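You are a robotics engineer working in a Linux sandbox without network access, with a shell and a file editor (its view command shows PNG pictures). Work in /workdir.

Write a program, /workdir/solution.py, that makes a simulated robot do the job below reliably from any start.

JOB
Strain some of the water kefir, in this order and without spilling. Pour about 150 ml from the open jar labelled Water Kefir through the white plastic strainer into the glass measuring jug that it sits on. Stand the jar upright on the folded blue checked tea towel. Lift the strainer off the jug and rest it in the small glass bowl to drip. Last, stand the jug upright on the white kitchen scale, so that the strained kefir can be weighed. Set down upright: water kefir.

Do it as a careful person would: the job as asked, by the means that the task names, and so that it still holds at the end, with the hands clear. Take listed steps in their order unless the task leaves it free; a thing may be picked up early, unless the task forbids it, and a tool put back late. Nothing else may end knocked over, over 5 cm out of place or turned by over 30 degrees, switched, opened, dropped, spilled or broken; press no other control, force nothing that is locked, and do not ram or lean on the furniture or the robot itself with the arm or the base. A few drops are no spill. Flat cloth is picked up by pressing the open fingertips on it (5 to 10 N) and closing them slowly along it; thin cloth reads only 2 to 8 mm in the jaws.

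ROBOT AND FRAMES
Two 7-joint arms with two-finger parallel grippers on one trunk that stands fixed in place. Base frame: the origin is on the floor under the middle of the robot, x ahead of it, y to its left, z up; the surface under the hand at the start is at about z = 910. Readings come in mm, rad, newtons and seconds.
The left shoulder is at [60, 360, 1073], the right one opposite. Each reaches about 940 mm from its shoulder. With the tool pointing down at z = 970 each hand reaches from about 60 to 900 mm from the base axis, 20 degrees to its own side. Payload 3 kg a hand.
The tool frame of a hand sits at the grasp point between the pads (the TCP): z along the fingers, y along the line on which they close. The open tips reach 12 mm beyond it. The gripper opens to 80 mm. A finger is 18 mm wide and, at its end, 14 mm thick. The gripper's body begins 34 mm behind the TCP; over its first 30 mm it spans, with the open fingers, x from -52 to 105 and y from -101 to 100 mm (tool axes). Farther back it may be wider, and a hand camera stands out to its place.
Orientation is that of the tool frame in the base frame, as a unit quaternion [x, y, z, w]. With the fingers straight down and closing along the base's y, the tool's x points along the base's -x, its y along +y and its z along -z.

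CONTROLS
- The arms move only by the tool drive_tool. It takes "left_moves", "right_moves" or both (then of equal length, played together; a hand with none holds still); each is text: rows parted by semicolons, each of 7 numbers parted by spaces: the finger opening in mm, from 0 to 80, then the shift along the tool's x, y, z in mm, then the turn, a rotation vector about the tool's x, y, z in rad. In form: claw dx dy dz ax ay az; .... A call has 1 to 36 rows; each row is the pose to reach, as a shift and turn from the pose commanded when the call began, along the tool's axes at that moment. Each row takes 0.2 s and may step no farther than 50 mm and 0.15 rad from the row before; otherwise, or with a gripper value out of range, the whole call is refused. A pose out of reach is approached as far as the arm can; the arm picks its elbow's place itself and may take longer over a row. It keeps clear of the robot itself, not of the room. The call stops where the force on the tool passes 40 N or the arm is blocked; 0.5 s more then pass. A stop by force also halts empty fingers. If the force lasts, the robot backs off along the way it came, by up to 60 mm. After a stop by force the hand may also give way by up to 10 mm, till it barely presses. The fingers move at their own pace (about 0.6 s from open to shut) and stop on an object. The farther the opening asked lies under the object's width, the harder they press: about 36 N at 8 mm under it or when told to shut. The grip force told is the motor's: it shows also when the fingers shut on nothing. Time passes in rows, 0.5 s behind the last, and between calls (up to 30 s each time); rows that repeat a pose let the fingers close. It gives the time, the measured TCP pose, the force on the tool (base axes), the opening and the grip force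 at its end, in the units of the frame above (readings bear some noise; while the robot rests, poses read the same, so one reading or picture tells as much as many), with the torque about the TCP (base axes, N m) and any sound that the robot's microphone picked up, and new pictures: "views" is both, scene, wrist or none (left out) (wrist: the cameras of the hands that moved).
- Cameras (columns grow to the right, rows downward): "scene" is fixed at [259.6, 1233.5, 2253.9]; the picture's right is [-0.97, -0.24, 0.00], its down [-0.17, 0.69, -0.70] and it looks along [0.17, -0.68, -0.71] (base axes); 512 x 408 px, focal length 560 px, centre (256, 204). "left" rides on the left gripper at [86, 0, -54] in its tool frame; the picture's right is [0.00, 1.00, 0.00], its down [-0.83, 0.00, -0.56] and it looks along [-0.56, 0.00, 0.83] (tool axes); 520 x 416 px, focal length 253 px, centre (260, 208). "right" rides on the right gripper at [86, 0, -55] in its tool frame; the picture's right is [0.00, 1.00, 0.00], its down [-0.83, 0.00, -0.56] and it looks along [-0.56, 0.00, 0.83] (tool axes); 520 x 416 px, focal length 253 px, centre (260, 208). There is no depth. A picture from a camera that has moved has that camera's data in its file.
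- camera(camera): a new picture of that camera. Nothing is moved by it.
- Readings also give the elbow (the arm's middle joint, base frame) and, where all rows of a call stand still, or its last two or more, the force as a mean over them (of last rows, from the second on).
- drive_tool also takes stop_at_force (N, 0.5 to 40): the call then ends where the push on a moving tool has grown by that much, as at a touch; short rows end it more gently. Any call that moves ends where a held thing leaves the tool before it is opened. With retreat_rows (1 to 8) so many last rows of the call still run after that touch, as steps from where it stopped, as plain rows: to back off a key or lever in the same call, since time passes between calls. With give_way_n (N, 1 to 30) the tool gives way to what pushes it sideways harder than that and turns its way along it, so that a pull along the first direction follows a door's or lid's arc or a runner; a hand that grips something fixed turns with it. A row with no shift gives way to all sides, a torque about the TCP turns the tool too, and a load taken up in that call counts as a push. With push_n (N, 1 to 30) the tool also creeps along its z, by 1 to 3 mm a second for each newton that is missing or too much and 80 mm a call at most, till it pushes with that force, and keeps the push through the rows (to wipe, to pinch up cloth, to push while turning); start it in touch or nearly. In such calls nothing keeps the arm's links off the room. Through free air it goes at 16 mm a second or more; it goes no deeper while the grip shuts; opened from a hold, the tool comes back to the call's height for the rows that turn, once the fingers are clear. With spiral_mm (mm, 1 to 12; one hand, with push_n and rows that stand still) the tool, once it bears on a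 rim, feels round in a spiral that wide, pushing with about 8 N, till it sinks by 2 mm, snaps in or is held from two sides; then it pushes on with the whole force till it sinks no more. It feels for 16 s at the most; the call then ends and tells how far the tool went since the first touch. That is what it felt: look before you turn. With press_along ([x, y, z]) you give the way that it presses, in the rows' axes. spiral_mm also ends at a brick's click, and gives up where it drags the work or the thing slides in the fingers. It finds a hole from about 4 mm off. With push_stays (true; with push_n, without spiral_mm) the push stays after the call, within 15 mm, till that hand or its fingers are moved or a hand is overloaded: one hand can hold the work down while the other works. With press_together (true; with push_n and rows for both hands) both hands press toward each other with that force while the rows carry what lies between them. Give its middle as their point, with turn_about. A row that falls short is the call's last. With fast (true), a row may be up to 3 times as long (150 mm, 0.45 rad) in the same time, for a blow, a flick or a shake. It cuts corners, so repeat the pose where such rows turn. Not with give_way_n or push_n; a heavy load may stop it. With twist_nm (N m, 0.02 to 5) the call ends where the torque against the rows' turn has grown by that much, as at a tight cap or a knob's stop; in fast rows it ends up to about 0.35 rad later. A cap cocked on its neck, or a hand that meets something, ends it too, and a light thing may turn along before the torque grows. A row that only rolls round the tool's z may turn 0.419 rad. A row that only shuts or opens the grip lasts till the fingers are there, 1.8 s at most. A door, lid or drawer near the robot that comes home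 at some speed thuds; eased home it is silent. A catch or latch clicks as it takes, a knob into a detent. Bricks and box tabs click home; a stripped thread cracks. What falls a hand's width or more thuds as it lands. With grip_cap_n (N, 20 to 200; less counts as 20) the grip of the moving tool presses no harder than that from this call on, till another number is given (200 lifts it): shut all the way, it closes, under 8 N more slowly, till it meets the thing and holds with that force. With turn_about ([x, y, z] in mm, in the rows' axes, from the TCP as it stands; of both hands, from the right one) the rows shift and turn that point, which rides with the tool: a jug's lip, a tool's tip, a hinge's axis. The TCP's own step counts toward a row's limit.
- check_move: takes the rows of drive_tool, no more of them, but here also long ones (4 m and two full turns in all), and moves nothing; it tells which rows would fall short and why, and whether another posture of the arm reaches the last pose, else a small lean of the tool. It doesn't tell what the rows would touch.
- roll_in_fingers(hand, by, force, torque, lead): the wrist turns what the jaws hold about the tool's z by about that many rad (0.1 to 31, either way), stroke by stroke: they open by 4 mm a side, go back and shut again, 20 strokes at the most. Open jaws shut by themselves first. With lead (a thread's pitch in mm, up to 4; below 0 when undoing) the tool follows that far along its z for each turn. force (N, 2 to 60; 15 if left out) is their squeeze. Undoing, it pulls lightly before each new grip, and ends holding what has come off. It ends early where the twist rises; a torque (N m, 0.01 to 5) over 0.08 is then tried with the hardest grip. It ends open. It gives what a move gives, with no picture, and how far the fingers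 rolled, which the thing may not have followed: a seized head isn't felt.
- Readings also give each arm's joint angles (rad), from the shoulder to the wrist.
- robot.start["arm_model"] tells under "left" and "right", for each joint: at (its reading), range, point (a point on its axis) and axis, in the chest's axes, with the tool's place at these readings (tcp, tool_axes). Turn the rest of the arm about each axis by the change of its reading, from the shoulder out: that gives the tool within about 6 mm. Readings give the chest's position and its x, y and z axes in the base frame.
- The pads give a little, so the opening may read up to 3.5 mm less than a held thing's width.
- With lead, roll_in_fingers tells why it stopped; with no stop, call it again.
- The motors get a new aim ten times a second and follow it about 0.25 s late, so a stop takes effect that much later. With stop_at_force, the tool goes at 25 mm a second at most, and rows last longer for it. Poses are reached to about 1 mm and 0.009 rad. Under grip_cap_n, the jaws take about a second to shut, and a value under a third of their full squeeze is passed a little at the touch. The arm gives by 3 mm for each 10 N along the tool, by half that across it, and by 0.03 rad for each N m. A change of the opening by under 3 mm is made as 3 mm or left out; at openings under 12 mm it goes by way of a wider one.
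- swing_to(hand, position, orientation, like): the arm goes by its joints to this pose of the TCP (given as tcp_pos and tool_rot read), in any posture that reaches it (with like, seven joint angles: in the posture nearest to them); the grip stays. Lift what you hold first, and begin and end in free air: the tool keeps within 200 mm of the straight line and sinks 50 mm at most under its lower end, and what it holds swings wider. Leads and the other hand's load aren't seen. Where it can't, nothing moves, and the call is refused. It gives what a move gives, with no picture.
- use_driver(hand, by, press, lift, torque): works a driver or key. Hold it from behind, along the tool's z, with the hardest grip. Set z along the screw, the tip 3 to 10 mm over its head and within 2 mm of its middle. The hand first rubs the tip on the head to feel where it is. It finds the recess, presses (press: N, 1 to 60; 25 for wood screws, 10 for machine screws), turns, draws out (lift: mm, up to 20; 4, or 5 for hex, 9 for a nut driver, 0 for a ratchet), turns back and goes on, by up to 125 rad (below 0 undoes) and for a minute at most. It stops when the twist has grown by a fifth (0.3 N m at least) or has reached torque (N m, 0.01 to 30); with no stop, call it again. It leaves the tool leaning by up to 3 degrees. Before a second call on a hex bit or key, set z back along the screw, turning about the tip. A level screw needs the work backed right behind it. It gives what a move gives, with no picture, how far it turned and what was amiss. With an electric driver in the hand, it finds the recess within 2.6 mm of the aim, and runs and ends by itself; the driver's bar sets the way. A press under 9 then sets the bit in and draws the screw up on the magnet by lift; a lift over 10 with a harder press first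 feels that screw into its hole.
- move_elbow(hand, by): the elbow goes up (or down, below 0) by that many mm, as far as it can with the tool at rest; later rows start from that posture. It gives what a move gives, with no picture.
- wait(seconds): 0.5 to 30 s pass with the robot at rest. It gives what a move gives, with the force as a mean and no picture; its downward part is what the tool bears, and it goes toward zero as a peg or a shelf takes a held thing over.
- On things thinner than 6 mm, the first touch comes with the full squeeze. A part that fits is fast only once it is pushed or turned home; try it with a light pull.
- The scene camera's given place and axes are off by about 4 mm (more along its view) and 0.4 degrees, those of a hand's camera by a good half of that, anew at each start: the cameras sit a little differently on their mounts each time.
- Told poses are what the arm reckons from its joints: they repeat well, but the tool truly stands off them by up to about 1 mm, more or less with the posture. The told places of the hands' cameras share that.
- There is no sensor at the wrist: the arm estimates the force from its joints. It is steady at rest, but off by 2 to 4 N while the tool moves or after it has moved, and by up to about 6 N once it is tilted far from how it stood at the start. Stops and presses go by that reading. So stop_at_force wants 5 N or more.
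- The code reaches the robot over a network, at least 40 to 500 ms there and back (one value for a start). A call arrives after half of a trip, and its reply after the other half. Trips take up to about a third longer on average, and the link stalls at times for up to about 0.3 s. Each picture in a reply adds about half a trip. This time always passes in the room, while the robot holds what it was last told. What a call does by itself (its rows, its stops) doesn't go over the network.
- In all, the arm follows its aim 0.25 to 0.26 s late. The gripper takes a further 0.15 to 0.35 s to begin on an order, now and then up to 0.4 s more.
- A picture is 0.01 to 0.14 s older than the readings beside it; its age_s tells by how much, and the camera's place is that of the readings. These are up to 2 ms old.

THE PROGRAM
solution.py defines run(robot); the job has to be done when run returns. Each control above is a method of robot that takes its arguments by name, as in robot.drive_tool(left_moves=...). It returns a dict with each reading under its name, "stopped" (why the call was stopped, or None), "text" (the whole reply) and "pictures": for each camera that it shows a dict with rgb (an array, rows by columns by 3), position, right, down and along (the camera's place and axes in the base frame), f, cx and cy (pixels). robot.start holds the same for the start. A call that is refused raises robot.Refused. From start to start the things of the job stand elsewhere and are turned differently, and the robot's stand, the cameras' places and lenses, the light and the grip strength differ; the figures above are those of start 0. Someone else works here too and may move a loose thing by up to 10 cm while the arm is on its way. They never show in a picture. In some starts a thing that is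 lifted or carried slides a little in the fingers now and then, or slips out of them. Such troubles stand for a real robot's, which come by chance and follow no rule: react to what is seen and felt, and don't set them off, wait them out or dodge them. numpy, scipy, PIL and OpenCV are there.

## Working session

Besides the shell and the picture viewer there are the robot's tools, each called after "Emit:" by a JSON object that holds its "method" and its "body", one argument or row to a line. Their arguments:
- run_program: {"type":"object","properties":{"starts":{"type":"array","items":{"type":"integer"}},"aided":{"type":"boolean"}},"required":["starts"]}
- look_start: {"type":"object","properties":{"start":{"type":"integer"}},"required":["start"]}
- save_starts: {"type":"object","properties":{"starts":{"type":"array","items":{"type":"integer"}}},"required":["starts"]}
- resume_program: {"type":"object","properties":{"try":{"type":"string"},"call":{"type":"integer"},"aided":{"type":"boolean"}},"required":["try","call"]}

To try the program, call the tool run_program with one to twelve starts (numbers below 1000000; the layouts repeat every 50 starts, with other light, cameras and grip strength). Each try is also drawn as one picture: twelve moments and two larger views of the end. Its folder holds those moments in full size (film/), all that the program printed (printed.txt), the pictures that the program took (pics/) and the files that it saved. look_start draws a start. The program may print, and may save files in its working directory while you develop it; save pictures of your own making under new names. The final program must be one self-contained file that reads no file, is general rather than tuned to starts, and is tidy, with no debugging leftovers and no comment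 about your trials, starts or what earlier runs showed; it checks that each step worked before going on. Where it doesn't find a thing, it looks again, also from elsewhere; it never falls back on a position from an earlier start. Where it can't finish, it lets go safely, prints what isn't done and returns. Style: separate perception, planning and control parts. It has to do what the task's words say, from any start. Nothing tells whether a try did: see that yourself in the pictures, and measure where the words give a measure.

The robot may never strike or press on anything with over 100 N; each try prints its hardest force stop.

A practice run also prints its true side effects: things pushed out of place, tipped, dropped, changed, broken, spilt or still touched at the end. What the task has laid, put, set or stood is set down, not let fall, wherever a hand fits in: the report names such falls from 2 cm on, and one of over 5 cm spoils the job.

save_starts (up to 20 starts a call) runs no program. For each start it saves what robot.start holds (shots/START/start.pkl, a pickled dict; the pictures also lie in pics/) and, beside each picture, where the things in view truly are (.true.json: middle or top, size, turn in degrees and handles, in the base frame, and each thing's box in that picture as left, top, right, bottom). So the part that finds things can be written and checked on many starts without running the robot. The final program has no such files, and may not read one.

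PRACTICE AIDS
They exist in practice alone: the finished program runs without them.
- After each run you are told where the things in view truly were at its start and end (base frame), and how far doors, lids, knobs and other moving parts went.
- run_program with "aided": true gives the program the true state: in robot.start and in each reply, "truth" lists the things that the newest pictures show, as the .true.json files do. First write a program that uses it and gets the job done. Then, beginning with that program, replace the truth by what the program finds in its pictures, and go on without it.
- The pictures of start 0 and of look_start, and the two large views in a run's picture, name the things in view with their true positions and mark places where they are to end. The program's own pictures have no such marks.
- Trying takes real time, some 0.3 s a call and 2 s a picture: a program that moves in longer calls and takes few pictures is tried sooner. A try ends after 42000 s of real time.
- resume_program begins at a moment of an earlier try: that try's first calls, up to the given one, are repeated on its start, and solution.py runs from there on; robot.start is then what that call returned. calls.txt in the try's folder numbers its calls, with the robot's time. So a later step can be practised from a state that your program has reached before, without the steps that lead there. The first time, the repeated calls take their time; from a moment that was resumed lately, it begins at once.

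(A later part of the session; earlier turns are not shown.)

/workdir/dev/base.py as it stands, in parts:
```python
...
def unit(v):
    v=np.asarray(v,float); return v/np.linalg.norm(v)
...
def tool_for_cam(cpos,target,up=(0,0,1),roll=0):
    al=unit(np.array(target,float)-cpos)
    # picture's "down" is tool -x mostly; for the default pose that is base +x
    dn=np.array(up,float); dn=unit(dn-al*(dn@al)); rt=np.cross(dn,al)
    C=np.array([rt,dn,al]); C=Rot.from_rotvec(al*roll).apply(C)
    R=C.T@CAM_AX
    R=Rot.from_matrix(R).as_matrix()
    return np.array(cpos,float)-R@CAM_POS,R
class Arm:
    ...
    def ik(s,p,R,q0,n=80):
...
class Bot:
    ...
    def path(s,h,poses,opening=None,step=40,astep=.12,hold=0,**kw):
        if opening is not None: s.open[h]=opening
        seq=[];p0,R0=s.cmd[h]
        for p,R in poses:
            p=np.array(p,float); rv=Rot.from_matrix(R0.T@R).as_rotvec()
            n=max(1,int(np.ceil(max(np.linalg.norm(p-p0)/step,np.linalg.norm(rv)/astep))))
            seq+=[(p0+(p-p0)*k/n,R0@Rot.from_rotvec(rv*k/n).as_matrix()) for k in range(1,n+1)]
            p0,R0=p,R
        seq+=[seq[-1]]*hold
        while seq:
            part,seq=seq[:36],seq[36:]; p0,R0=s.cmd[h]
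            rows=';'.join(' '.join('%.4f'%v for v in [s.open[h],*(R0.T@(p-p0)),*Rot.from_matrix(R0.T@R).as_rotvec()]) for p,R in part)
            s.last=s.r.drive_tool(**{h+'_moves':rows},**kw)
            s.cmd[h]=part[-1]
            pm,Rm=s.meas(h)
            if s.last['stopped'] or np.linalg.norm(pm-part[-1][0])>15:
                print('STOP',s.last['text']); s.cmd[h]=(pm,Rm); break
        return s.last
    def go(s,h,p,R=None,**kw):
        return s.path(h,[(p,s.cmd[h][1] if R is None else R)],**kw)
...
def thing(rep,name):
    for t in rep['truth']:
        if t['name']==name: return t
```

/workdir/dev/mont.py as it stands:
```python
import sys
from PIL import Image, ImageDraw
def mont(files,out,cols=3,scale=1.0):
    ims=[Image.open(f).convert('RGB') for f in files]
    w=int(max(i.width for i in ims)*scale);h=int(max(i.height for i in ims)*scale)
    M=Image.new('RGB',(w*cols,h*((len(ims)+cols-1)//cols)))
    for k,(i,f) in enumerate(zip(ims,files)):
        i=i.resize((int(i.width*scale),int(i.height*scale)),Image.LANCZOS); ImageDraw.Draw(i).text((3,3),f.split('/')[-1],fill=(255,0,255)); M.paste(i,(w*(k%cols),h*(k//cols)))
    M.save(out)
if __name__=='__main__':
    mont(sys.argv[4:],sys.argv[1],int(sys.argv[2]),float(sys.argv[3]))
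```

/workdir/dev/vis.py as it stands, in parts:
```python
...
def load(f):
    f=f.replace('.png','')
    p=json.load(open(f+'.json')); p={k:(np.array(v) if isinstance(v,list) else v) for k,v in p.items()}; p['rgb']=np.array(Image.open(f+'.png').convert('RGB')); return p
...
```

View /tmp/m.png

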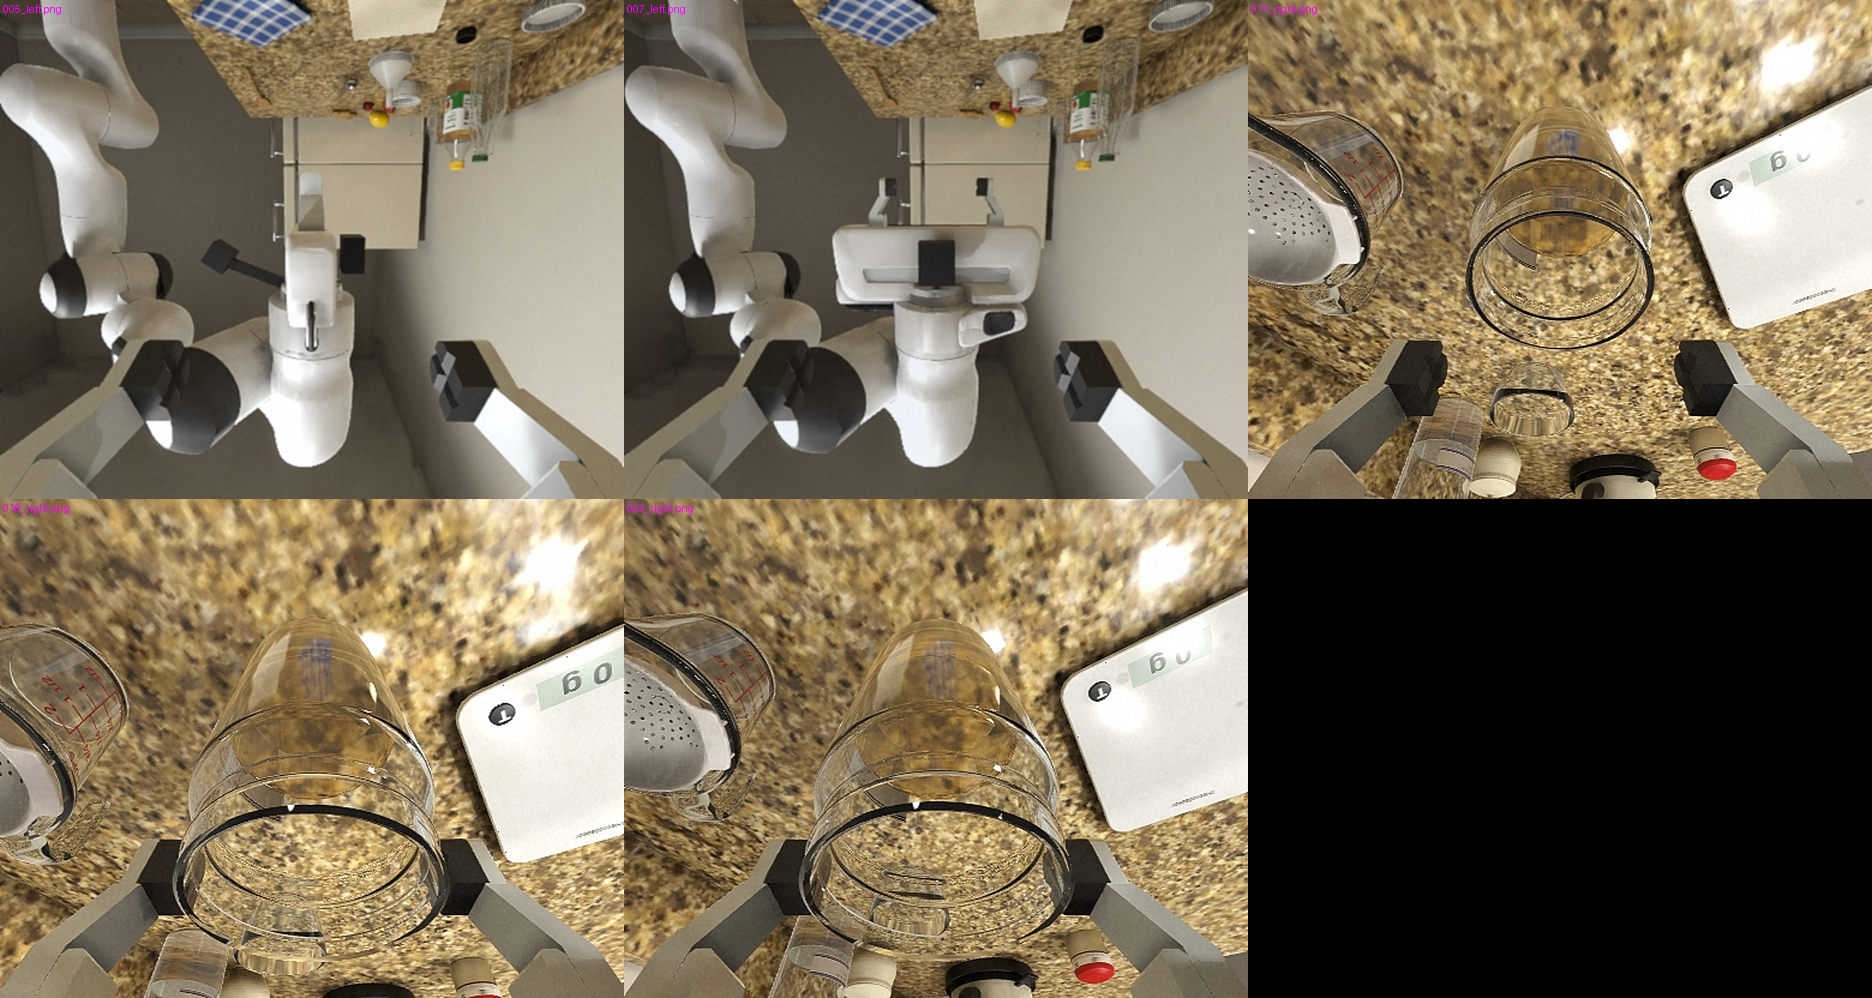

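```bash
cd /workdir; cat >> dev/base.py <<'E'
DOWN=Rot.from_quat([0,1,0,0]).as_matrix()
UP=np.array([0,0,1.])
def Rz(d): return Rot.from_euler('z',d,degrees=True).as_matrix()
def Ry(d): return Rot.from_euler('y',d,degrees=True).as_matrix()
def Rax(a,d): return Rot.from_rotvec(unit(a)*np.radians(d)).as_matrix()
def hz(d): return np.array([np.cos(np.radians(d)),np.sin(np.radians(d)),0])
def leaned(psi,beta): return Rz(psi)@Ry(-beta)@DOWN
def brief(r,h): return (r['t'],r[h+'_tcp_pos'],r[h+'_force'],r[h+'_wrist_torque'],r[h+'_width'],r[h+'_gripper_force'],r['stopped'])
E
python3 - <<'E'
import sys; sys.path.insert(0,'dev')
from base import *
st=pickle.load(open('shots/0/start.pkl','rb'))
A=Arm(st,'right')
np.set_printoptions(precision=2,suppress=True)
for S in [(703,-3),(803,-103),(653,47),(753,47)]:
  S=np.array([*S,1080.]); az=np.degrees(np.arctan2(S[1]+360,S[0]-60))
  for side in (1,-1):
    for dpsi in (-30,0,30):
        psi=az+dpsi; u=hz(psi+side*90); w=np.cross(UP,u); q=A.at.copy(); out=[]
        for th in (0,20,40,60,80):
            T=Rax(w,th); p=S-T@(u*39+UP*5)-u*15+UP*(80-th)*.5
            q,ok=A.ik(p,T@leaned(psi,45),q); 
            if th in(0,80): out.append((ok,q.copy()))
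        print(S[:2],side,dpsi,out)
E
```

```text
[703.  -3.] 1 -30 [(True, array([ 0.42,  0.22,  0.04,  1.9 , -0.86,  0.44,  1.15])), (True, array([ 0.76,  0.55, -0.01,  1.52, -1.47,  1.49,  0.62]))]
[703.  -3.] 1 0 [(True, array([ 0.29,  0.29,  0.16,  1.9 ,  0.09,  0.17, -0.16])), (True, array([ 1.34,  0.48, -0.86,  1.81, -1.66,  0.68,  0.83]))]
[703.  -3.] 1 30 [(True, array([ 0.2 ,  0.4 ,  0.24,  1.65,  0.7 ,  0.55, -1.14])), (False, array([ 1.3 ,  0.76, -0.95,  1.96,  0.23, -0.55, -1.  ]))]
[703.  -3.] -1 -30 [(True, array([ 0.56,  0.39,  0.06,  1.63, -0.86,  0.61,  1.22])), (False, array([-0.2 ,  0.69,  0.81,  1.95, -0.3 , -0.55,  1.17]))]
[703.  -3.] -1 0 [(True, array([ 0.46,  0.29,  0.11,  1.89, -0.33,  0.19,  0.34])), (True, array([-0.65,  0.99,  1.46,  1.84,  1.08,  0.22, -0.69]))]
[703.  -3.] -1 30 [(True, array([ 0.37,  0.22,  0.21,  1.91,  0.78,  0.41, -1.1 ])), (True, array([ 0.07,  0.57,  0.26,  1.52,  1.36,  1.4 , -0.61]))]
[ 803. -103.] 1 -30 [(True, array([ 0.36,  0.37, -0.09,  1.7 , -0.73,  0.47,  1.04])), (True, array([ 0.72,  0.74, -0.25,  1.25, -1.33,  1.4 ,  0.51]))]
[ 803. -103.] 1 0 [(True, array([ 0.18,  0.43,  0.1 ,  1.68,  0.07,  0.25, -0.14])), (True, array([ 1.21,  0.78, -1.09,  1.61, -1.32,  0.47,  0.7 ]))]
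[ 803. -103.] 1 30 [(True, array([ 0.07,  0.57,  0.21,  1.39,  0.59,  0.61, -1.04])), (False, array([ 0.97,  0.83, -0.82,  1.72,  0.29, -0.55, -1.09]))]
[ 803. -103.] -1 -30 [(True, array([ 0.47,  0.56, -0.05,  1.38, -0.71,  0.65,  1.09])), (False, array([-0.25,  0.8 ,  0.72,  1.71, -0.36, -0.55,  1.22]))]
[ 803. -103.] -1 0 [(True, array([ 0.34,  0.43,  0.05,  1.67, -0.23,  0.26,  0.25])), (True, array([-0.65,  0.99,  1.33,  1.64,  0.98,  0.29, -0.57]))]
[ 803. -103.] -1 30 [(True, array([ 0.18,  0.37,  0.23,  1.7 ,  0.65,  0.44, -1.  ])), (True, array([-0.15,  0.77,  0.4 ,  1.25,  1.24,  1.34, -0.5 ]))]
[653.  47.] 1 -30 [(True, array([ 0.43,  0.17,  0.11,  1.95, -0.9 ,  0.44,  1.18])), (True, array([ 0.78,  0.51,  0.1 ,  1.6 , -1.51,  1.53,  0.65]))]
[653.  47.] 1 0 [(True, array([ 0.35,  0.24,  0.19,  1.97,  0.09,  0.16, -0.17])), (True, array([ 1.32,  0.37, -0.69,  1.87, -1.76,  0.78,  0.84]))]
[653.  47.] 1 30 [(True, array([ 0.28,  0.35,  0.25,  1.72,  0.73,  0.54, -1.17])), (False, array([ 1.44,  0.73, -0.98,  2.03,  0.22, -0.55, -0.99]))]
[653.  47.] -1 -30 [(True, array([ 0.59,  0.35,  0.13,  1.7 , -0.9 ,  0.61,  1.26])), (False, array([-0.12,  0.64,  0.8 ,  2.02, -0.31, -0.55,  1.2 ]))]
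[653.  47.] -1 0 [(True, array([ 0.51,  0.24,  0.15,  1.95, -0.37,  0.17,  0.37])), (True, array([-0.61,  0.98,  1.5 ,  1.9 ,  1.13,  0.21, -0.74]))]
[653.  47.] -1 30 [(True, array([ 0.48,  0.17,  0.2 ,  1.96,  0.82,  0.4 , -1.13])), (True, array([ 0.18,  0.51,  0.21,  1.6 ,  1.39,  1.43, -0.64]))]
[753.  47.] 1 -30 [(True, array([ 0.49,  0.42, -0.  ,  1.61, -0.75,  0.5 ,  1.04])), (True, array([ 0.87,  0.81, -0.2 ,  1.13, -1.34,  1.41,  0.47]))]
[753.  47.] 1 0 [(True, array([ 0.32,  0.49,  0.17,  1.59, -0.04,  0.28, -0.06])), (True, array([ 1.28,  0.75, -0.92,  1.52, -1.37,  0.54,  0.68]))]
[753.  47.] 1 30 [(True, array([ 0.21,  0.65,  0.31,  1.29,  0.46,  0.62, -0.96])), (True, array([ 1.18,  0.91, -0.9 ,  1.65,  0.23, -0.52, -0.95]))]
[753.  47.] -1 -30 [(True, array([ 0.61,  0.63,  0.04,  1.27, -0.75,  0.7 ,  1.08])), (False, array([ 0.05,  0.81,  0.59,  1.61, -0.44, -0.55,  1.37]))]
[753.  47.] -1 0 [(True, array([ 0.48,  0.49,  0.13,  1.58, -0.3 ,  0.3 ,  0.29])), (True, array([-0.42,  1.09,  1.36,  1.59,  0.75,  0.25, -0.42]))]
[753.  47.] -1 30 [(True, array([ 0.3 ,  0.44,  0.33,  1.63,  0.53,  0.44, -0.92])), (True, array([-0.  ,  0.87,  0.54,  1.14,  1.11,  1.29, -0.43]))]
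```

```bash
cd /workdir; cat > dev/e3.py <<'E'
def run(robot):
    b=Bot(robot); H='right'
    def jar(r):
        t=thing(r,'water kefir jar'); return t and (t['centre'],t['yaw'],t['tilt'])
    J=np.array(thing(robot.start,'water kefir jar')['centre']); t=thing(robot.start,'white plastic strainer')
    S=np.array(t['centre'])-50*hz(t['yaw']); S[2]=1013
    b.go('left',[400,420,1300])
    beta=45; psi=45; R=leaned(psi,beta); G=np.array([J[0],J[1],1074.])-hz(psi)*3
    b.go(H,G-hz(psi)*60+UP*70,R)
    r=b.go(H,G-hz(psi)*35,R,step=15,hold=1,views='wrist'); print(brief(r,H))
    for d in (20,12,6,0):
        r=b.go(H,G-hz(psi)*d,step=3); print(brief(r,H))
    r=b.go(H,G,opening=0,hold=5,views='wrist'); print(brief(r,H),jar(r))
    r=b.go(H,G+UP*30,step=6,views='wrist'); print(brief(r,H),jar(r))
    r=b.go(H,G+UP*140,step=15)
    az=np.degrees(np.arctan2(S[1]+360,S[0]-60)); psi=az+30; u=hz(psi-90); w=np.cross(UP,u)
    def pose(th):
        T=Rax(w,th); h=np.interp(th,[0,30,60,75],[200,170,95,80]); back=np.interp(th,[0,60],[60,15])
        lip=S-u*back+UP*h
        return lip-T@(u*39+UP*4+hz(psi)*3),T@leaned(psi,beta)
    r=b.go(H,*pose(0),step=20,astep=.06); print(brief(r,H))
    c=S+hz(175)*210; c[2]=955
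    p,Rc=tool_for_cam(c,[S[0],S[1],935.])
    b.go('left',[p[0]-30,p[1]+200,1100],Rc); b.go('left',p+[0,100,0]); r=b.go('left',p,views='both',hold=1)
    th0=0
    for th in [20,40,50,55,58,60,62,64,66,68,70,72,74,76]:
        r=b.path(H,[pose(a) for a in np.linspace(th0,th,max(2,int((th-th0)/2)+1))[1:]]); th0=th
        p=robot.camera(camera='left')
        r=robot.wait(seconds=2); print(th,brief(r,H),jar(p),r['right_joint angles'])
        if th>=60: robot.camera(camera='left')
        if th in (40,64,72): robot.camera(camera='right')
    r=b.path(H,[pose(a) for a in np.linspace(th0,0,30)[1:]],views='both'); print(brief(r,H),jar(r))
E
cat dev/base.py dev/e3.py > solution.py
```

```text
(no output)
```

Emit:
{"method": "run_program", "body": {
  "starts": [0],
  "aided": true
}}

```text
start 0: the program ran to its end; ended at 86 s after 69 calls; force stops 0; side effects: kefir jar tipped; spilled 397 ml or g; spilled 7 ml, which were soaked up; something was spilt; picture: runs/005_start0/film.png
truly, at the start (base frame, mm): water kefir jar middle [536.0, 91.0, 994.0], turned 87.0 degrees; glass measuring jug middle [708.0, 14.0, 958.0], turned 60.0 degrees; folded tea towel middle [376.0, -338.0, 918.0], turned 136.0 degrees; white plastic strainer middle [741.0, -35.0, 996.0], turned -40.0 degrees; small glass bowl middle [727.0, 345.0, 939.0], turned 108.0 degrees; kitchen scale pan top [370.0, 278.0, 928.0], turned 0.0 degrees; cotton string middle [692.0, -175.0, 911.0]; kitchen scale tare button middle [425.0, 174.0, 929.0], slid to -0.0 (shut 0.0, open 2.0); kitchen scale middle [370.0, 260.0, 919.0], turned 0.0 degrees; muslin jar cover middle [630.0, -340.0, 910.0], its own corners [[535.0, -278.0, 910.0], [568.0, -435.0, 910.0], [725.0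, -402.0, 910.0], [692.0, -245.0, 910.0]], 100% lying open; white jar lid middle [890.0, 360.0, 1073.0], turned -82.0 degrees
truly, at the end (base frame, mm): water kefir jar middle [833.0, -242.0, 957.0], turned 162.0 degrees; glass measuring jug middle [708.0, 14.0, 958.0], turned 60.0 degrees; folded tea towel middle [376.0, -338.0, 918.0], turned 136.0 degrees; white plastic strainer middle [721.0, -42.0, 1024.0], turned -63.0 degrees; small glass bowl middle [727.0, 345.0, 939.0], turned 108.0 degrees; kitchen scale pan top [370.0, 278.0, 928.0], turned 0.0 degrees; cotton string middle [692.0, -174.0, 911.0]; kitchen scale middle [370.0, 260.0, 919.0], turned 0.0 degrees; white jar lid middle [890.0, 360.0, 1073.0], turned -82.0 degrees
truly, parts that move: kitchen scale tare button slides from 0 (shut) to 2 (open) mm: -0 at the start, -0 to -0 on the way, -0 at the end; dial turns from 0 (shut) to 355 (open) degrees: 0 at the start, 0 to 0 on the way, 0 at the end
4.0, 1087.0], 83.0, 18) [0.611, 0.094, -0.049, 1.831, 0.745, 0.665, -0.876]
40 (34.6, [647.9, 26.5, 1179.4], [-0.7, -1.2, 1.2], [0.02, 0.16, 0.03], 0.0, 18.1, None) ([833.0, -242.0, 957.0], 162.0, 90) [0.457, 0.26, -0.063, 1.667, 1.114, 1.084, -0.834]
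50 (39.1, [658.4, 20.7, 1159.3], [-2.1, -2.2, 2.3], [-0.09, 0.01, -0.2], 0.0, 18.4, None) ([833.0, -242.0, 957.0], 162.0, 90) [0.4, 0.339, -0.052, 1.627, 1.222, 1.201, -0.812]
55 (42.9, [663.5, 17.7, 1149.8], [-3.2, -1.4, 0.2], [0.02, 0.13, -0.23], 0.0, 18.6, None) ([833.0, -242.0, 957.0], 162.0, 90) [0.372, 0.377, -0.047, 1.606, 1.265, 1.255, -0.789]
58 (46.4, [667.0, 15.5, 1143.3], [-3.5, -2.0, 1.0], [0.06, 0.1, -0.32], 0.0, 18.6, None) ([833.0, -242.0, 957.0], 162.0, 90) [0.354, 0.407, -0.044, 1.588, 1.288, 1.293, -0.773]
60 (50.0, [669.1, 14.8, 1138.9], [-3.0, -2.1, 0.6], [0.09, 0.02, -0.3], 0.0, 18.5, None) ([833.0, -242.0, 957.0], 162.0, 90) [0.342, 0.426, -0.038, 1.578, 1.307, 1.316, -0.763]
62 (53.7, [670.7, 14.1, 1137.6], [-2.5, -2.3, 0.7], [0.1, 0.11, -0.33], 0.0, 18.1, None) ([833.0, -242.0, 957.0], 162.0, 90) [0.333, 0.436, -0.035, 1.571, 1.323, 1.335, -0.752]
64 (57.4, [671.6, 13.5, 1136.8], [-2.5, -2.0, 0.5], [0.1, 0.09, -0.31], 0.0, 18.9, None) ([833.0, -242.0, 957.0], 162.0, 90) [0.323, 0.449, -0.031, 1.564, 1.339, 1.353, -0.738]
66 (61.1, [672.1, 12.4, 1135.6], [-1.7, -1.3, -0.3], [0.14, 0.2, -0.28], 0.0, 18.6, None) ([833.0, -242.0, 957.0], 162.0, 90) [0.312, 0.457, -0.026, 1.56, 1.356, 1.374, -0.724]
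68 (64.8, [673.6, 12.0, 1133.6], [-1.4, -1.6, -0.4], [0.15, 0.14, -0.23], 0.0, 18.7, None) ([833.0, -242.0, 957.0], 162.0, 90) [0.304, 0.473, -0.021, 1.552, 1.374, 1.393, -0.709]
70 (68.4, [674.6, 11.4, 1132.4], [-1.5, -0.8, 0.4], [-0.06, 0.09, -0.26], 0.0, 19.0, None) ([833.0, -242.0, 957.0], 162.0, 90) [0.293, 0.485, -0.017, 1.545, 1.388, 1.41, -0.695]
72 (72.1, [675.9, 10.9, 1130.7], [-2.2, -0.3, -0.4], [0.0, 0.18, -0.33], 0.0, 18.1, None) ([833.0, -242.0, 957.0], 162.0, 90) [0.284, 0.497, -0.012, 1.539, 1.403, 1.428, -0.682]
74 (75.8, [676.8, 10.4, 1129.8], [-2.7, -0.9, -1.0], [0.07, 0.27, -0.33], 0.0, 19.2, None) ([833.0, -242.0, 957.0], 162.0, 90) [0.276, 0.51, -0.007, 1.532, 1.417, 1.445, -0.66]
76 (79.5, [678.0, 9.0, 1128.8], [-2.9, -1.1, -1.1], [0.13, 0.26, -0.35], 0.0, 18.2, None) ([833.0, -242.0, 957.0], 162.0, 90) [0.264, 0.522, 0.0, 1.527, 1.44, 1.466, -0.649]
(86.0, [616.2, 45.7, 1207.9], [-0.8, -1.6, 2.0], [-0.16, 0.12, 0.08], 0.0, 18.3, None) ([833.0, -242.0, 957.0], 162.0, 90)
```

```bash
cd /workdir; head -c 3500 runs/005_start0/printed.txt; ls runs/005_start0/pics/*.png | head -12;  python3 dev/mont.py /tmp/m.png 3 1 $(ls runs/005_start0/pics/*.png | grep -v 000_ | head -6)
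```

```text
(6.2, [508.7, 64.2, 1073.8], [-1.4, -1.5, 1.5], [0.19, 0.12, 0.11], 79.9, 0.1, None)
(7.8, [519.5, 75.4, 1073.9], [-0.9, -2.3, 1.0], [0.17, 0.1, 0.01], 79.9, 0.1, None)
(9.0, [525.2, 80.5, 1074.3], [-2.1, -2.8, -0.1], [0.15, -0.02, 0.01], 79.9, 0.0, None)
(10.0, [529.4, 85.0, 1073.7], [-2.2, -3.5, 1.3], [0.18, -0.05, 0.02], 79.9, 0.2, None)
(11.2, [533.9, 88.8, 1074.5], [-2.1, -3.1, 2.5], [0.08, -0.02, 0.08], 79.9, 0.0, None)
(13.4, [533.9, 88.7, 1074.7], [-1.6, -2.6, 2.3], [0.18, 0.13, 0.18], 78.8, 36.3, None) ([536.0, 91.0, 994.0], 88.0, 0)
(15.0, [533.9, 89.1, 1103.7], [-0.2, -3.1, -8.9], [0.16, 0.11, 0.08], 78.8, 36.1, None) ([536.0, 91.0, 1023.0], 88.0, 0)
(19.0, [615.9, 46.1, 1209.3], [-1.4, -1.0, -7.6], [0.02, 0.09, -0.09], 78.8, 35.5, None)
STOP t: 26.3
left_tcp_pos: [589.2, 6.1, 985.2]
left_tool_rot: [0.041, 0.902, -0.018, 0.428]
left_force: [-1.6, -0.3, -5.3]
left_wrist_torque: [0.24, -0.1, 0.31]
left_width: 79.9
left_gripper_force: 0.0
left_joint angles: [-1.344, -0.656, 1.939, 2.327, -0.026, -0.154, 0.843]
left_elbow: [85.9, 131.9, 1304.8]
right_tcp_pos: [621.4, 42.0, 1208.4]
right_tool_rot: [-0.43, 0.816, 0.249, 0.296]
right_force: [-3.0, -2.8, 3.0]
right_wrist_torque: [-0.09, 0.22, -0.16]
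right_width: 0.0
right_gripper_force: 18.8
right_joint angles: [0.611, 0.094, -0.049, 1.831, 0.744, 0.667, -0.873]
right_elbow: [154.2, -299.1, 1380.0]
right joints allow a turn about the tool's z of: [2.967, -2.793]
chest position: [0.3, 0.0, 1072.9]
chest axes: [[1.0, 0.0, 0.0], [0.0, 1.0, 0.0], [0.0, 0.0, 1.0]]
stopped in row 5 (right hand): the held thing left the tool; the commanded pose is now the measured one
20 (29.1, [621.7, 42.1, 1207.9], [-2.1, -2.1, 1.2], [0.14, 0.02, -0.05], 0.0, 18.6, None) ([606.0, -44.0, 1087.0], 83.0, 18) [0.611, 0.094, -0.049, 1.831, 0.745, 0.665, -0.876]
40 (34.6, [647.9, 26.5, 1179.4], [-0.7, -1.2, 1.2], [0.02, 0.16, 0.03], 0.0, 18.1, None) ([833.0, -242.0, 957.0], 162.0, 90) [0.457, 0.26, -0.063, 1.667, 1.114, 1.084, -0.834]
50 (39.1, [658.4, 20.7, 1159.3], [-2.1, -2.2, 2.3], [-0.09, 0.01, -0.2], 0.0, 18.4, None) ([833.0, -242.0, 957.0], 162.0, 90) [0.4, 0.339, -0.052, 1.627, 1.222, 1.201, -0.812]
55 (42.9, [663.5, 17.7, 1149.8], [-3.2, -1.4, 0.2], [0.02, 0.13, -0.23], 0.0, 18.6, None) ([833.0, -242.0, 957.0], 162.0, 90) [0.372, 0.377, -0.047, 1.606, 1.265, 1.255, -0.789]
58 (46.4, [667.0, 15.5, 1143.3], [-3.5, -2.0, 1.0], [0.06, 0.1, -0.32], 0.0, 18.6, None) ([833.0, -242.0, 957.0], 162.0, 90) [0.354, 0.407, -0.044, 1.588, 1.288, 1.293, -0.773]
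60 (50.0, [669.1, 14.8, 1138.9], [-3.0, -2.1, 0.6], [0.09, 0.02, -0.3], 0.0, 18.5, None) ([833.0, -242.0, 957.0], 162.0, 90) [0.342, 0.426, -0.038, 1.578, 1.307, 1.316, -0.763]
62 (53.7, [670.7, 14.1, 1137.6], [-2.5, -2.3, 0.7], [0.1, 0.11, -0.33], 0.0, 18.1, None) ([833.0, -242.0, 957.0], 162.0, 90) [0.333, 0.436, -0.035, 1.571, 1.323, 1.335, -0.752]
64 (57.4, [671.6, 13.5, 1136.8], [-2.5, -2.0, 0.5], [0.1, 0.09, -0.31], 0.0, 18.9, None) ([833.0, -242.0, 957.0], 162.0, 90) [0.323, 0.449, -0.031, 1.564, 1.339, 1.353, -0.738]
66 (61.1, [672.1, 12.4, 1135.6], [-1.7, -1.3, -0.3], [0.14, 0.2, -0.28], 0.0, 18.6, None) ([833.0, -242.0, 957.0], 162.0, 90) [0.312, 0.457, -0.026, 1.56, 1.356, 1.374, -0.724]
68 (64.8, [673.6, 12.0, 1133.6], [-1.4, -1.6, -0.4], [0.15, 0.14, -0.23], 0.0, 18.7, None) ([833.0, -242.0, 957.0], 162.0, 90) [0.304, 0.473, -0.021, 1.552, 1.374, 1.393, -0.709]
70 (68.4, [674.6, 11.4, 1132.4], [-1.5, -0.8, 0.4], [-0.06, 0.09, -0.26], 0.0, 19.0, Noruns/005_start0/pics/000_left.png
runs/005_start0/pics/000_right.png
runs/005_start0/pics/000_scene.png
runs/005_start0/pics/003_right.png
runs/005_start0/pics/010_right.png
runs/005_start0/pics/011_right.png
runs/005_start0/pics/018_left.png
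runs/005_start0/pics/018_scene.png
runs/005_start0/pics/020_left.png
runs/005_start0/pics/024_left.png
runs/005_start0/pics/026_right.png
runs/005_start0/pics/028_left.png
```

View /tmp/m.png

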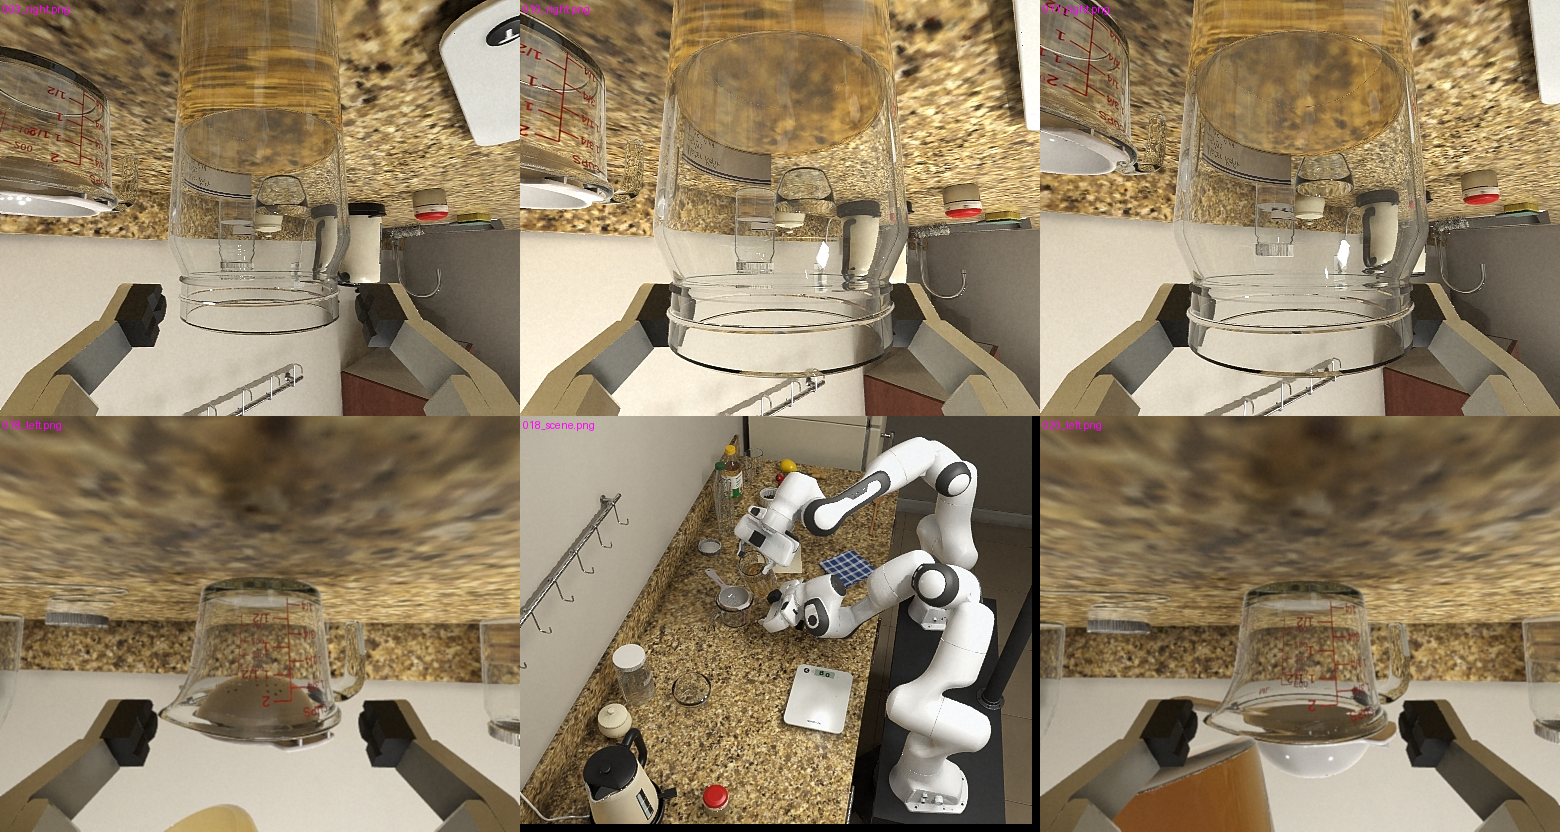

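```bash
cd /workdir; python3 - <<'E'
s=open('dev/e3.py').read()
s=s.replace("c=S+hz(175)*210; c[2]=955","c=S+hz(105)*240; c[2]=960")
s=s.replace("b.go('left',[p[0]-30,p[1]+200,1100],Rc); b.go('left',p+[0,100,0]); r=b.go('left',p,views='both',hold=1)","b.go('left',p+[0,80,150],Rc); b.go('left',p+[0,0,50]); r=b.go('left',p,views='both',hold=1)")
s=s.replace("    r=b.go(H,G,opening=0,hold=5","""    for d in (1,2,3,4,5):
        r=b.go(H,G-UP*d); print(d,brief(r,H))
        if r['right_force'][2]>5.5: break
    G=G-UP*(d-1.5)
    r=b.go(H,G,opening=0,hold=5""")
s=s.replace(",r['right_joint angles'])",")\n        if r['right_width']<60: return")
open('dev/e3.py','w').write(s)
s=open('dev/base.py').read()
s=s.replace("print('STOP',s.last['text'])","print('STOP',h,s.last['t'],s.last['stopped'],[l for l in s.last['text'].split('\\n') if 'reach' in l])")
open('dev/base.py','w').write(s)
E
cat dev/base.py dev/e3.py > solution.py
```

```text
(no output)
```

Emit:
{"method": "run_program", "body": {
  "starts": [0],
  "aided": true
}}

```text
start 0: the program ran to its end; ended at 89 s after 72 calls; force stops 0; side effects: spilled 18 ml or g; kefir jar is still touched; something was spilt; picture: runs/006_start0/film.png
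truly, at the start (base frame, mm): water kefir jar middle [536.0, 91.0, 994.0], turned 87.0 degrees; glass measuring jug middle [708.0, 14.0, 958.0], turned 60.0 degrees; folded tea towel middle [376.0, -338.0, 918.0], turned 136.0 degrees; white plastic strainer middle [741.0, -35.0, 996.0], turned -40.0 degrees; small glass bowl middle [727.0, 345.0, 939.0], turned 108.0 degrees; kitchen scale pan top [370.0, 278.0, 928.0], turned 0.0 degrees; cotton string middle [692.0, -175.0, 911.0]; kitchen scale tare button middle [425.0, 174.0, 929.0], slid to -0.0 (shut 0.0, open 2.0); kitchen scale middle [370.0, 260.0, 919.0], turned 0.0 degrees; muslin jar cover middle [630.0, -340.0, 910.0], its own corners [[535.0, -278.0, 910.0], [568.0, -435.0, 910.0], [725.0, -402.0, 910.0], [692.0, -245.0, 910.0]], 100% lying open; white jar lid middle [890.0, 360.0, 1073.0], turned -82.0 degrees
truly, at the end (base frame, mm): water kefir jar middle [619.0, 50.0, 1126.0], turned 98.0 degrees; glass measuring jug middle [708.0, 14.0, 958.0], turned 60.0 degrees; folded tea towel middle [376.0, -338.0, 918.0], turned 136.0 degrees; white plastic strainer middle [741.0, -35.0, 996.0], turned -40.0 degrees; small glass bowl middle [727.0, 345.0, 939.0], turned 108.0 degrees; kitchen scale pan top [370.0, 278.0, 928.0], turned 0.0 degrees; sugar water jar middle [890.0, 360.0, 994.0], turned -82.0 degrees; cotton string middle [692.0, -175.0, 911.0]; kitchen scale middle [370.0, 260.0, 919.0], turned 0.0 degrees; white jar lid middle [890.0, 360.0, 1073.0], turned -82.0 degrees; sugar bowl lid middle [900.0, 490.0, 986.0], turned -90.0 degrees; sugar bowl middle [900.0, 490.0, 942.0], turned -90.0 degrees
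truly, parts that move: kitchen scale tare button slides from 0 (shut) to 2 (open) mm: -0 at the start, -0 to -0 on the way, -0 at the end; dial turns from 0 (shut) to 355 (open) degrees: 0 at the start, 0 to 0 on the way, 0 at the end
1 (12.0, [534.1, 88.9, 1073.1], [-0.9, -3.5, 3.6], [0.06, -0.06, 0.13], 79.9, 0.0, None)
2 (12.8, [534.1, 88.8, 1073.0], [-1.2, -3.3, 4.2], [0.07, -0.03, 0.14], 79.9, 0.0, None)
3 (13.6, [534.1, 88.8, 1073.0], [-1.5, -3.1, 6.8], [0.05, -0.01, 0.15], 79.9, 0.1, None)
(15.4, [534.0, 88.8, 1073.3], [-1.1, -3.6, 5.1], [0.15, 0.06, 0.3], 79.1, 33.4, None) ([536.0, 91.0, 994.0], 88.0, 0)
(17.0, [533.4, 88.5, 1102.6], [-0.4, -1.6, -8.5], [0.14, 0.1, -0.07], 78.8, 31.9, None) ([536.0, 91.0, 1023.0], 87.0, 0)
(20.8, [616.3, 45.5, 1209.0], [-1.3, -1.8, -7.2], [0.14, 0.1, 0.09], 78.8, 32.0, None)
20 (32.0, [630.3, 37.6, 1202.8], [-1.3, -1.9, -7.2], [-0.26, -0.14, -0.13], 78.8, 31.6, None) ([609.0, 54.0, 1127.0], 100.0, 20)
40 (37.4, [647.6, 27.0, 1180.2], [-2.1, -2.4, -7.2], [-0.38, -0.34, -0.17], 78.8, 31.4, None) ([606.0, 56.0, 1118.0], 94.0, 40)
50 (41.8, [658.4, 20.4, 1160.7], [-1.4, 0.0, -7.3], [-0.57, -0.42, -0.06], 78.8, 31.6, None) ([608.0, 55.0, 1109.0], 89.0, 50)
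55 (45.6, [663.7, 17.6, 1150.2], [-1.2, -0.1, -8.1], [-0.4, -0.47, -0.06], 78.8, 31.7, None) ([609.0, 53.0, 1104.0], 87.0, 55)
58 (49.1, [667.0, 15.6, 1143.8], [-1.8, -0.9, -8.5], [-0.31, -0.55, -0.07], 78.8, 31.3, None) ([610.0, 53.0, 1102.0], 85.0, 58)
60 (52.6, [669.1, 14.3, 1139.5], [-2.3, -1.1, -8.9], [-0.31, -0.53, -0.26], 78.8, 31.5, None) ([611.0, 53.0, 1100.0], 83.0, 60)
62 (56.3, [670.3, 13.6, 1138.9], [-3.2, -1.4, -8.7], [-0.37, -0.69, -0.17], 78.8, 32.0, None) ([611.0, 53.0, 1101.0], 82.0, 62)
64 (59.9, [671.2, 13.0, 1137.3], [-3.8, -1.4, -7.7], [-0.34, -0.59, -0.34], 78.8, 31.6, None) ([611.0, 53.0, 1102.0], 81.0, 64)
66 (63.7, [671.8, 12.1, 1136.0], [-2.6, -1.3, -8.3], [-0.44, -0.66, -0.16], 78.8, 31.9, None) ([611.0, 53.0, 1103.0], 79.0, 66)
68 (67.3, [673.3, 11.9, 1135.3], [-2.5, -1.7, -8.9], [-0.38, -0.61, -0.13], 78.8, 31.8, None) ([611.0, 53.0, 1105.0], 78.0, 68)
70 (71.0, [674.1, 11.4, 1133.7], [-3.1, -1.4, -7.6], [-0.59, -0.59, -0.28], 78.8, 32.7, None) ([611.0, 53.0, 1106.0], 76.0, 70)
72 (74.6, [675.1, 10.5, 1131.9], [-3.7, -0.2, -7.1], [-0.62, -0.52, -0.4], 78.8, 31.0, None) ([611.0, 52.0, 1107.0], 75.0, 72)
74 (78.4, [675.8, 10.0, 1130.4], [-2.9, -0.9, -7.1], [-0.47, -0.47, -0.35], 78.8, 31.6, None) ([611.0, 52.0, 1108.0], 73.0, 74)
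76 (82.0, [677.2, 9.2, 1130.2], [-2.8, -1.2, -7.7], [-0.2, -0.28, -0.45], 78.8, 31.8, None) ([612.0, 52.0, 1111.0], 71.0, 76)
(88.6, [616.7, 46.0, 1209.2], [1.7, -2.0, -5.1], [0.18, 0.38, 0.0], 78.5, 31.2, None) ([619.0, 50.0, 1126.0], 98.0, 1)
```

```bash
cd /workdir; python3 - <<'E'
import glob
from PIL import Image, ImageDraw
fs=sorted(glob.glob('runs/006_start0/pics/*_left.png'))[1:]
print(len(fs))
fs=[fs[0]]+fs[5:]
M=Image.new('RGB',(6*300,4*330))
for k,f in enumerate(fs[:24]):
    im=Image.open(f).rotate(180).crop((160,0,360,260)).resize((254,330),Image.LANCZOS); ImageDraw.Draw(im).text((3,3),f[-12:],fill=(255,0,255)); M.paste(im,(300*(k%6),330*(k//6)))
M.save('/tmp/m.png')
E
```

```text
24
```

View /tmp/m.png

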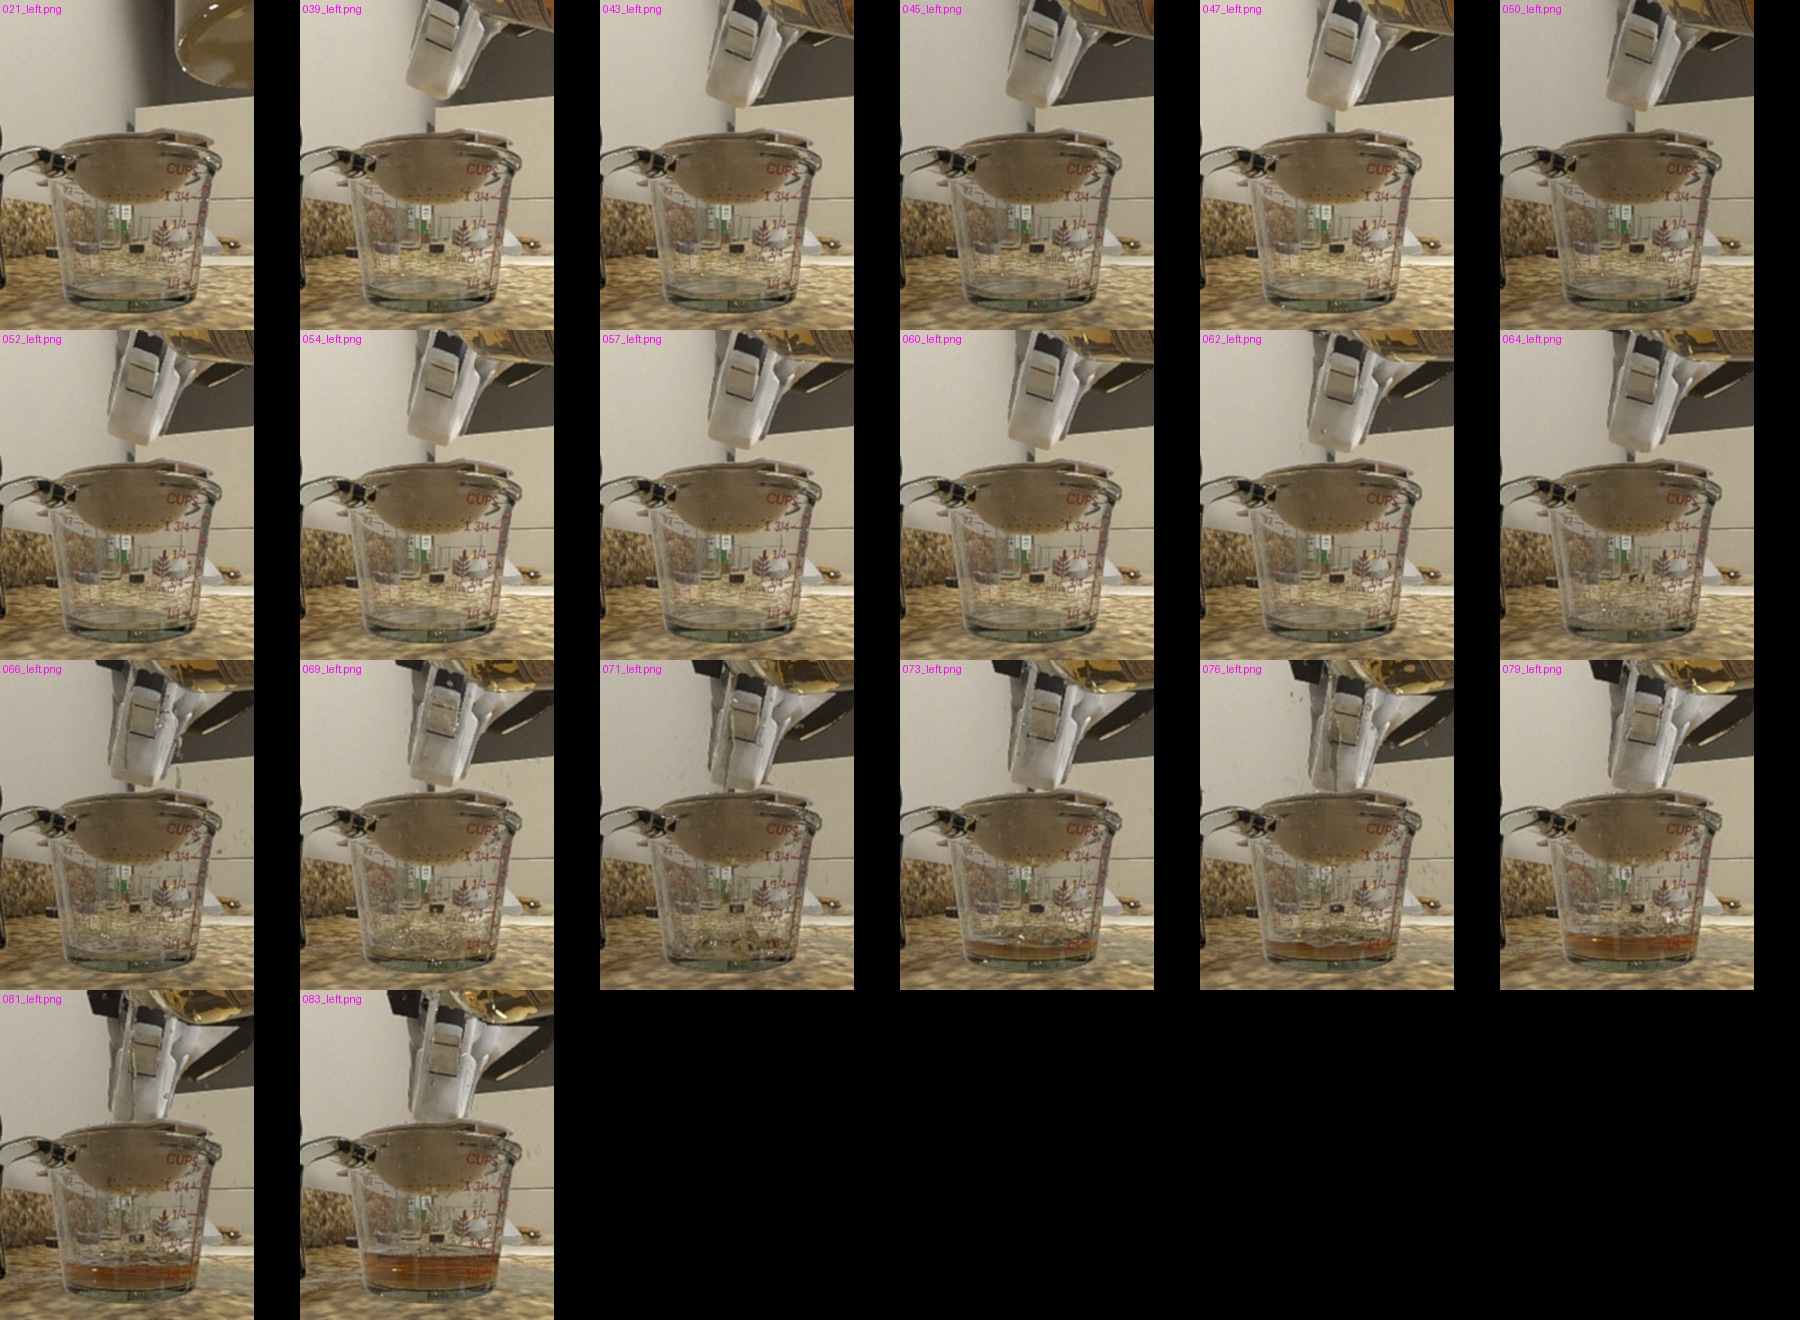

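```bash
cd /workdir; python3 - <<'E'
import glob
from PIL import Image, ImageDraw
D='runs/006_start0/pics/'
print(glob.glob(D+'*right.png'))
M=Image.new('RGB',(1800,620))
for k,f in enumerate(['071_left','076_left']):
    im=Image.open(D+f+'.png').rotate(180).crop((190,0,340,170)).resize((540,612),Image.LANCZOS); M.paste(im,(540*k,0))
f=sorted(glob.glob(D+'*right.png'))[-2]
M.paste(Image.open(f).resize((720,576),Image.LANCZOS),(1080,0))
M.save('/tmp/m.png')
E
```

```text
['runs/006_start0/pics/074_right.png', 'runs/006_start0/pics/003_right.png', 'runs/006_start0/pics/084_right.png', 'runs/006_start0/pics/000_right.png', 'runs/006_start0/pics/014_right.png', 'runs/006_start0/pics/055_right.png', 'runs/006_start0/pics/030_right.png', 'runs/006_start0/pics/013_right.png']
```

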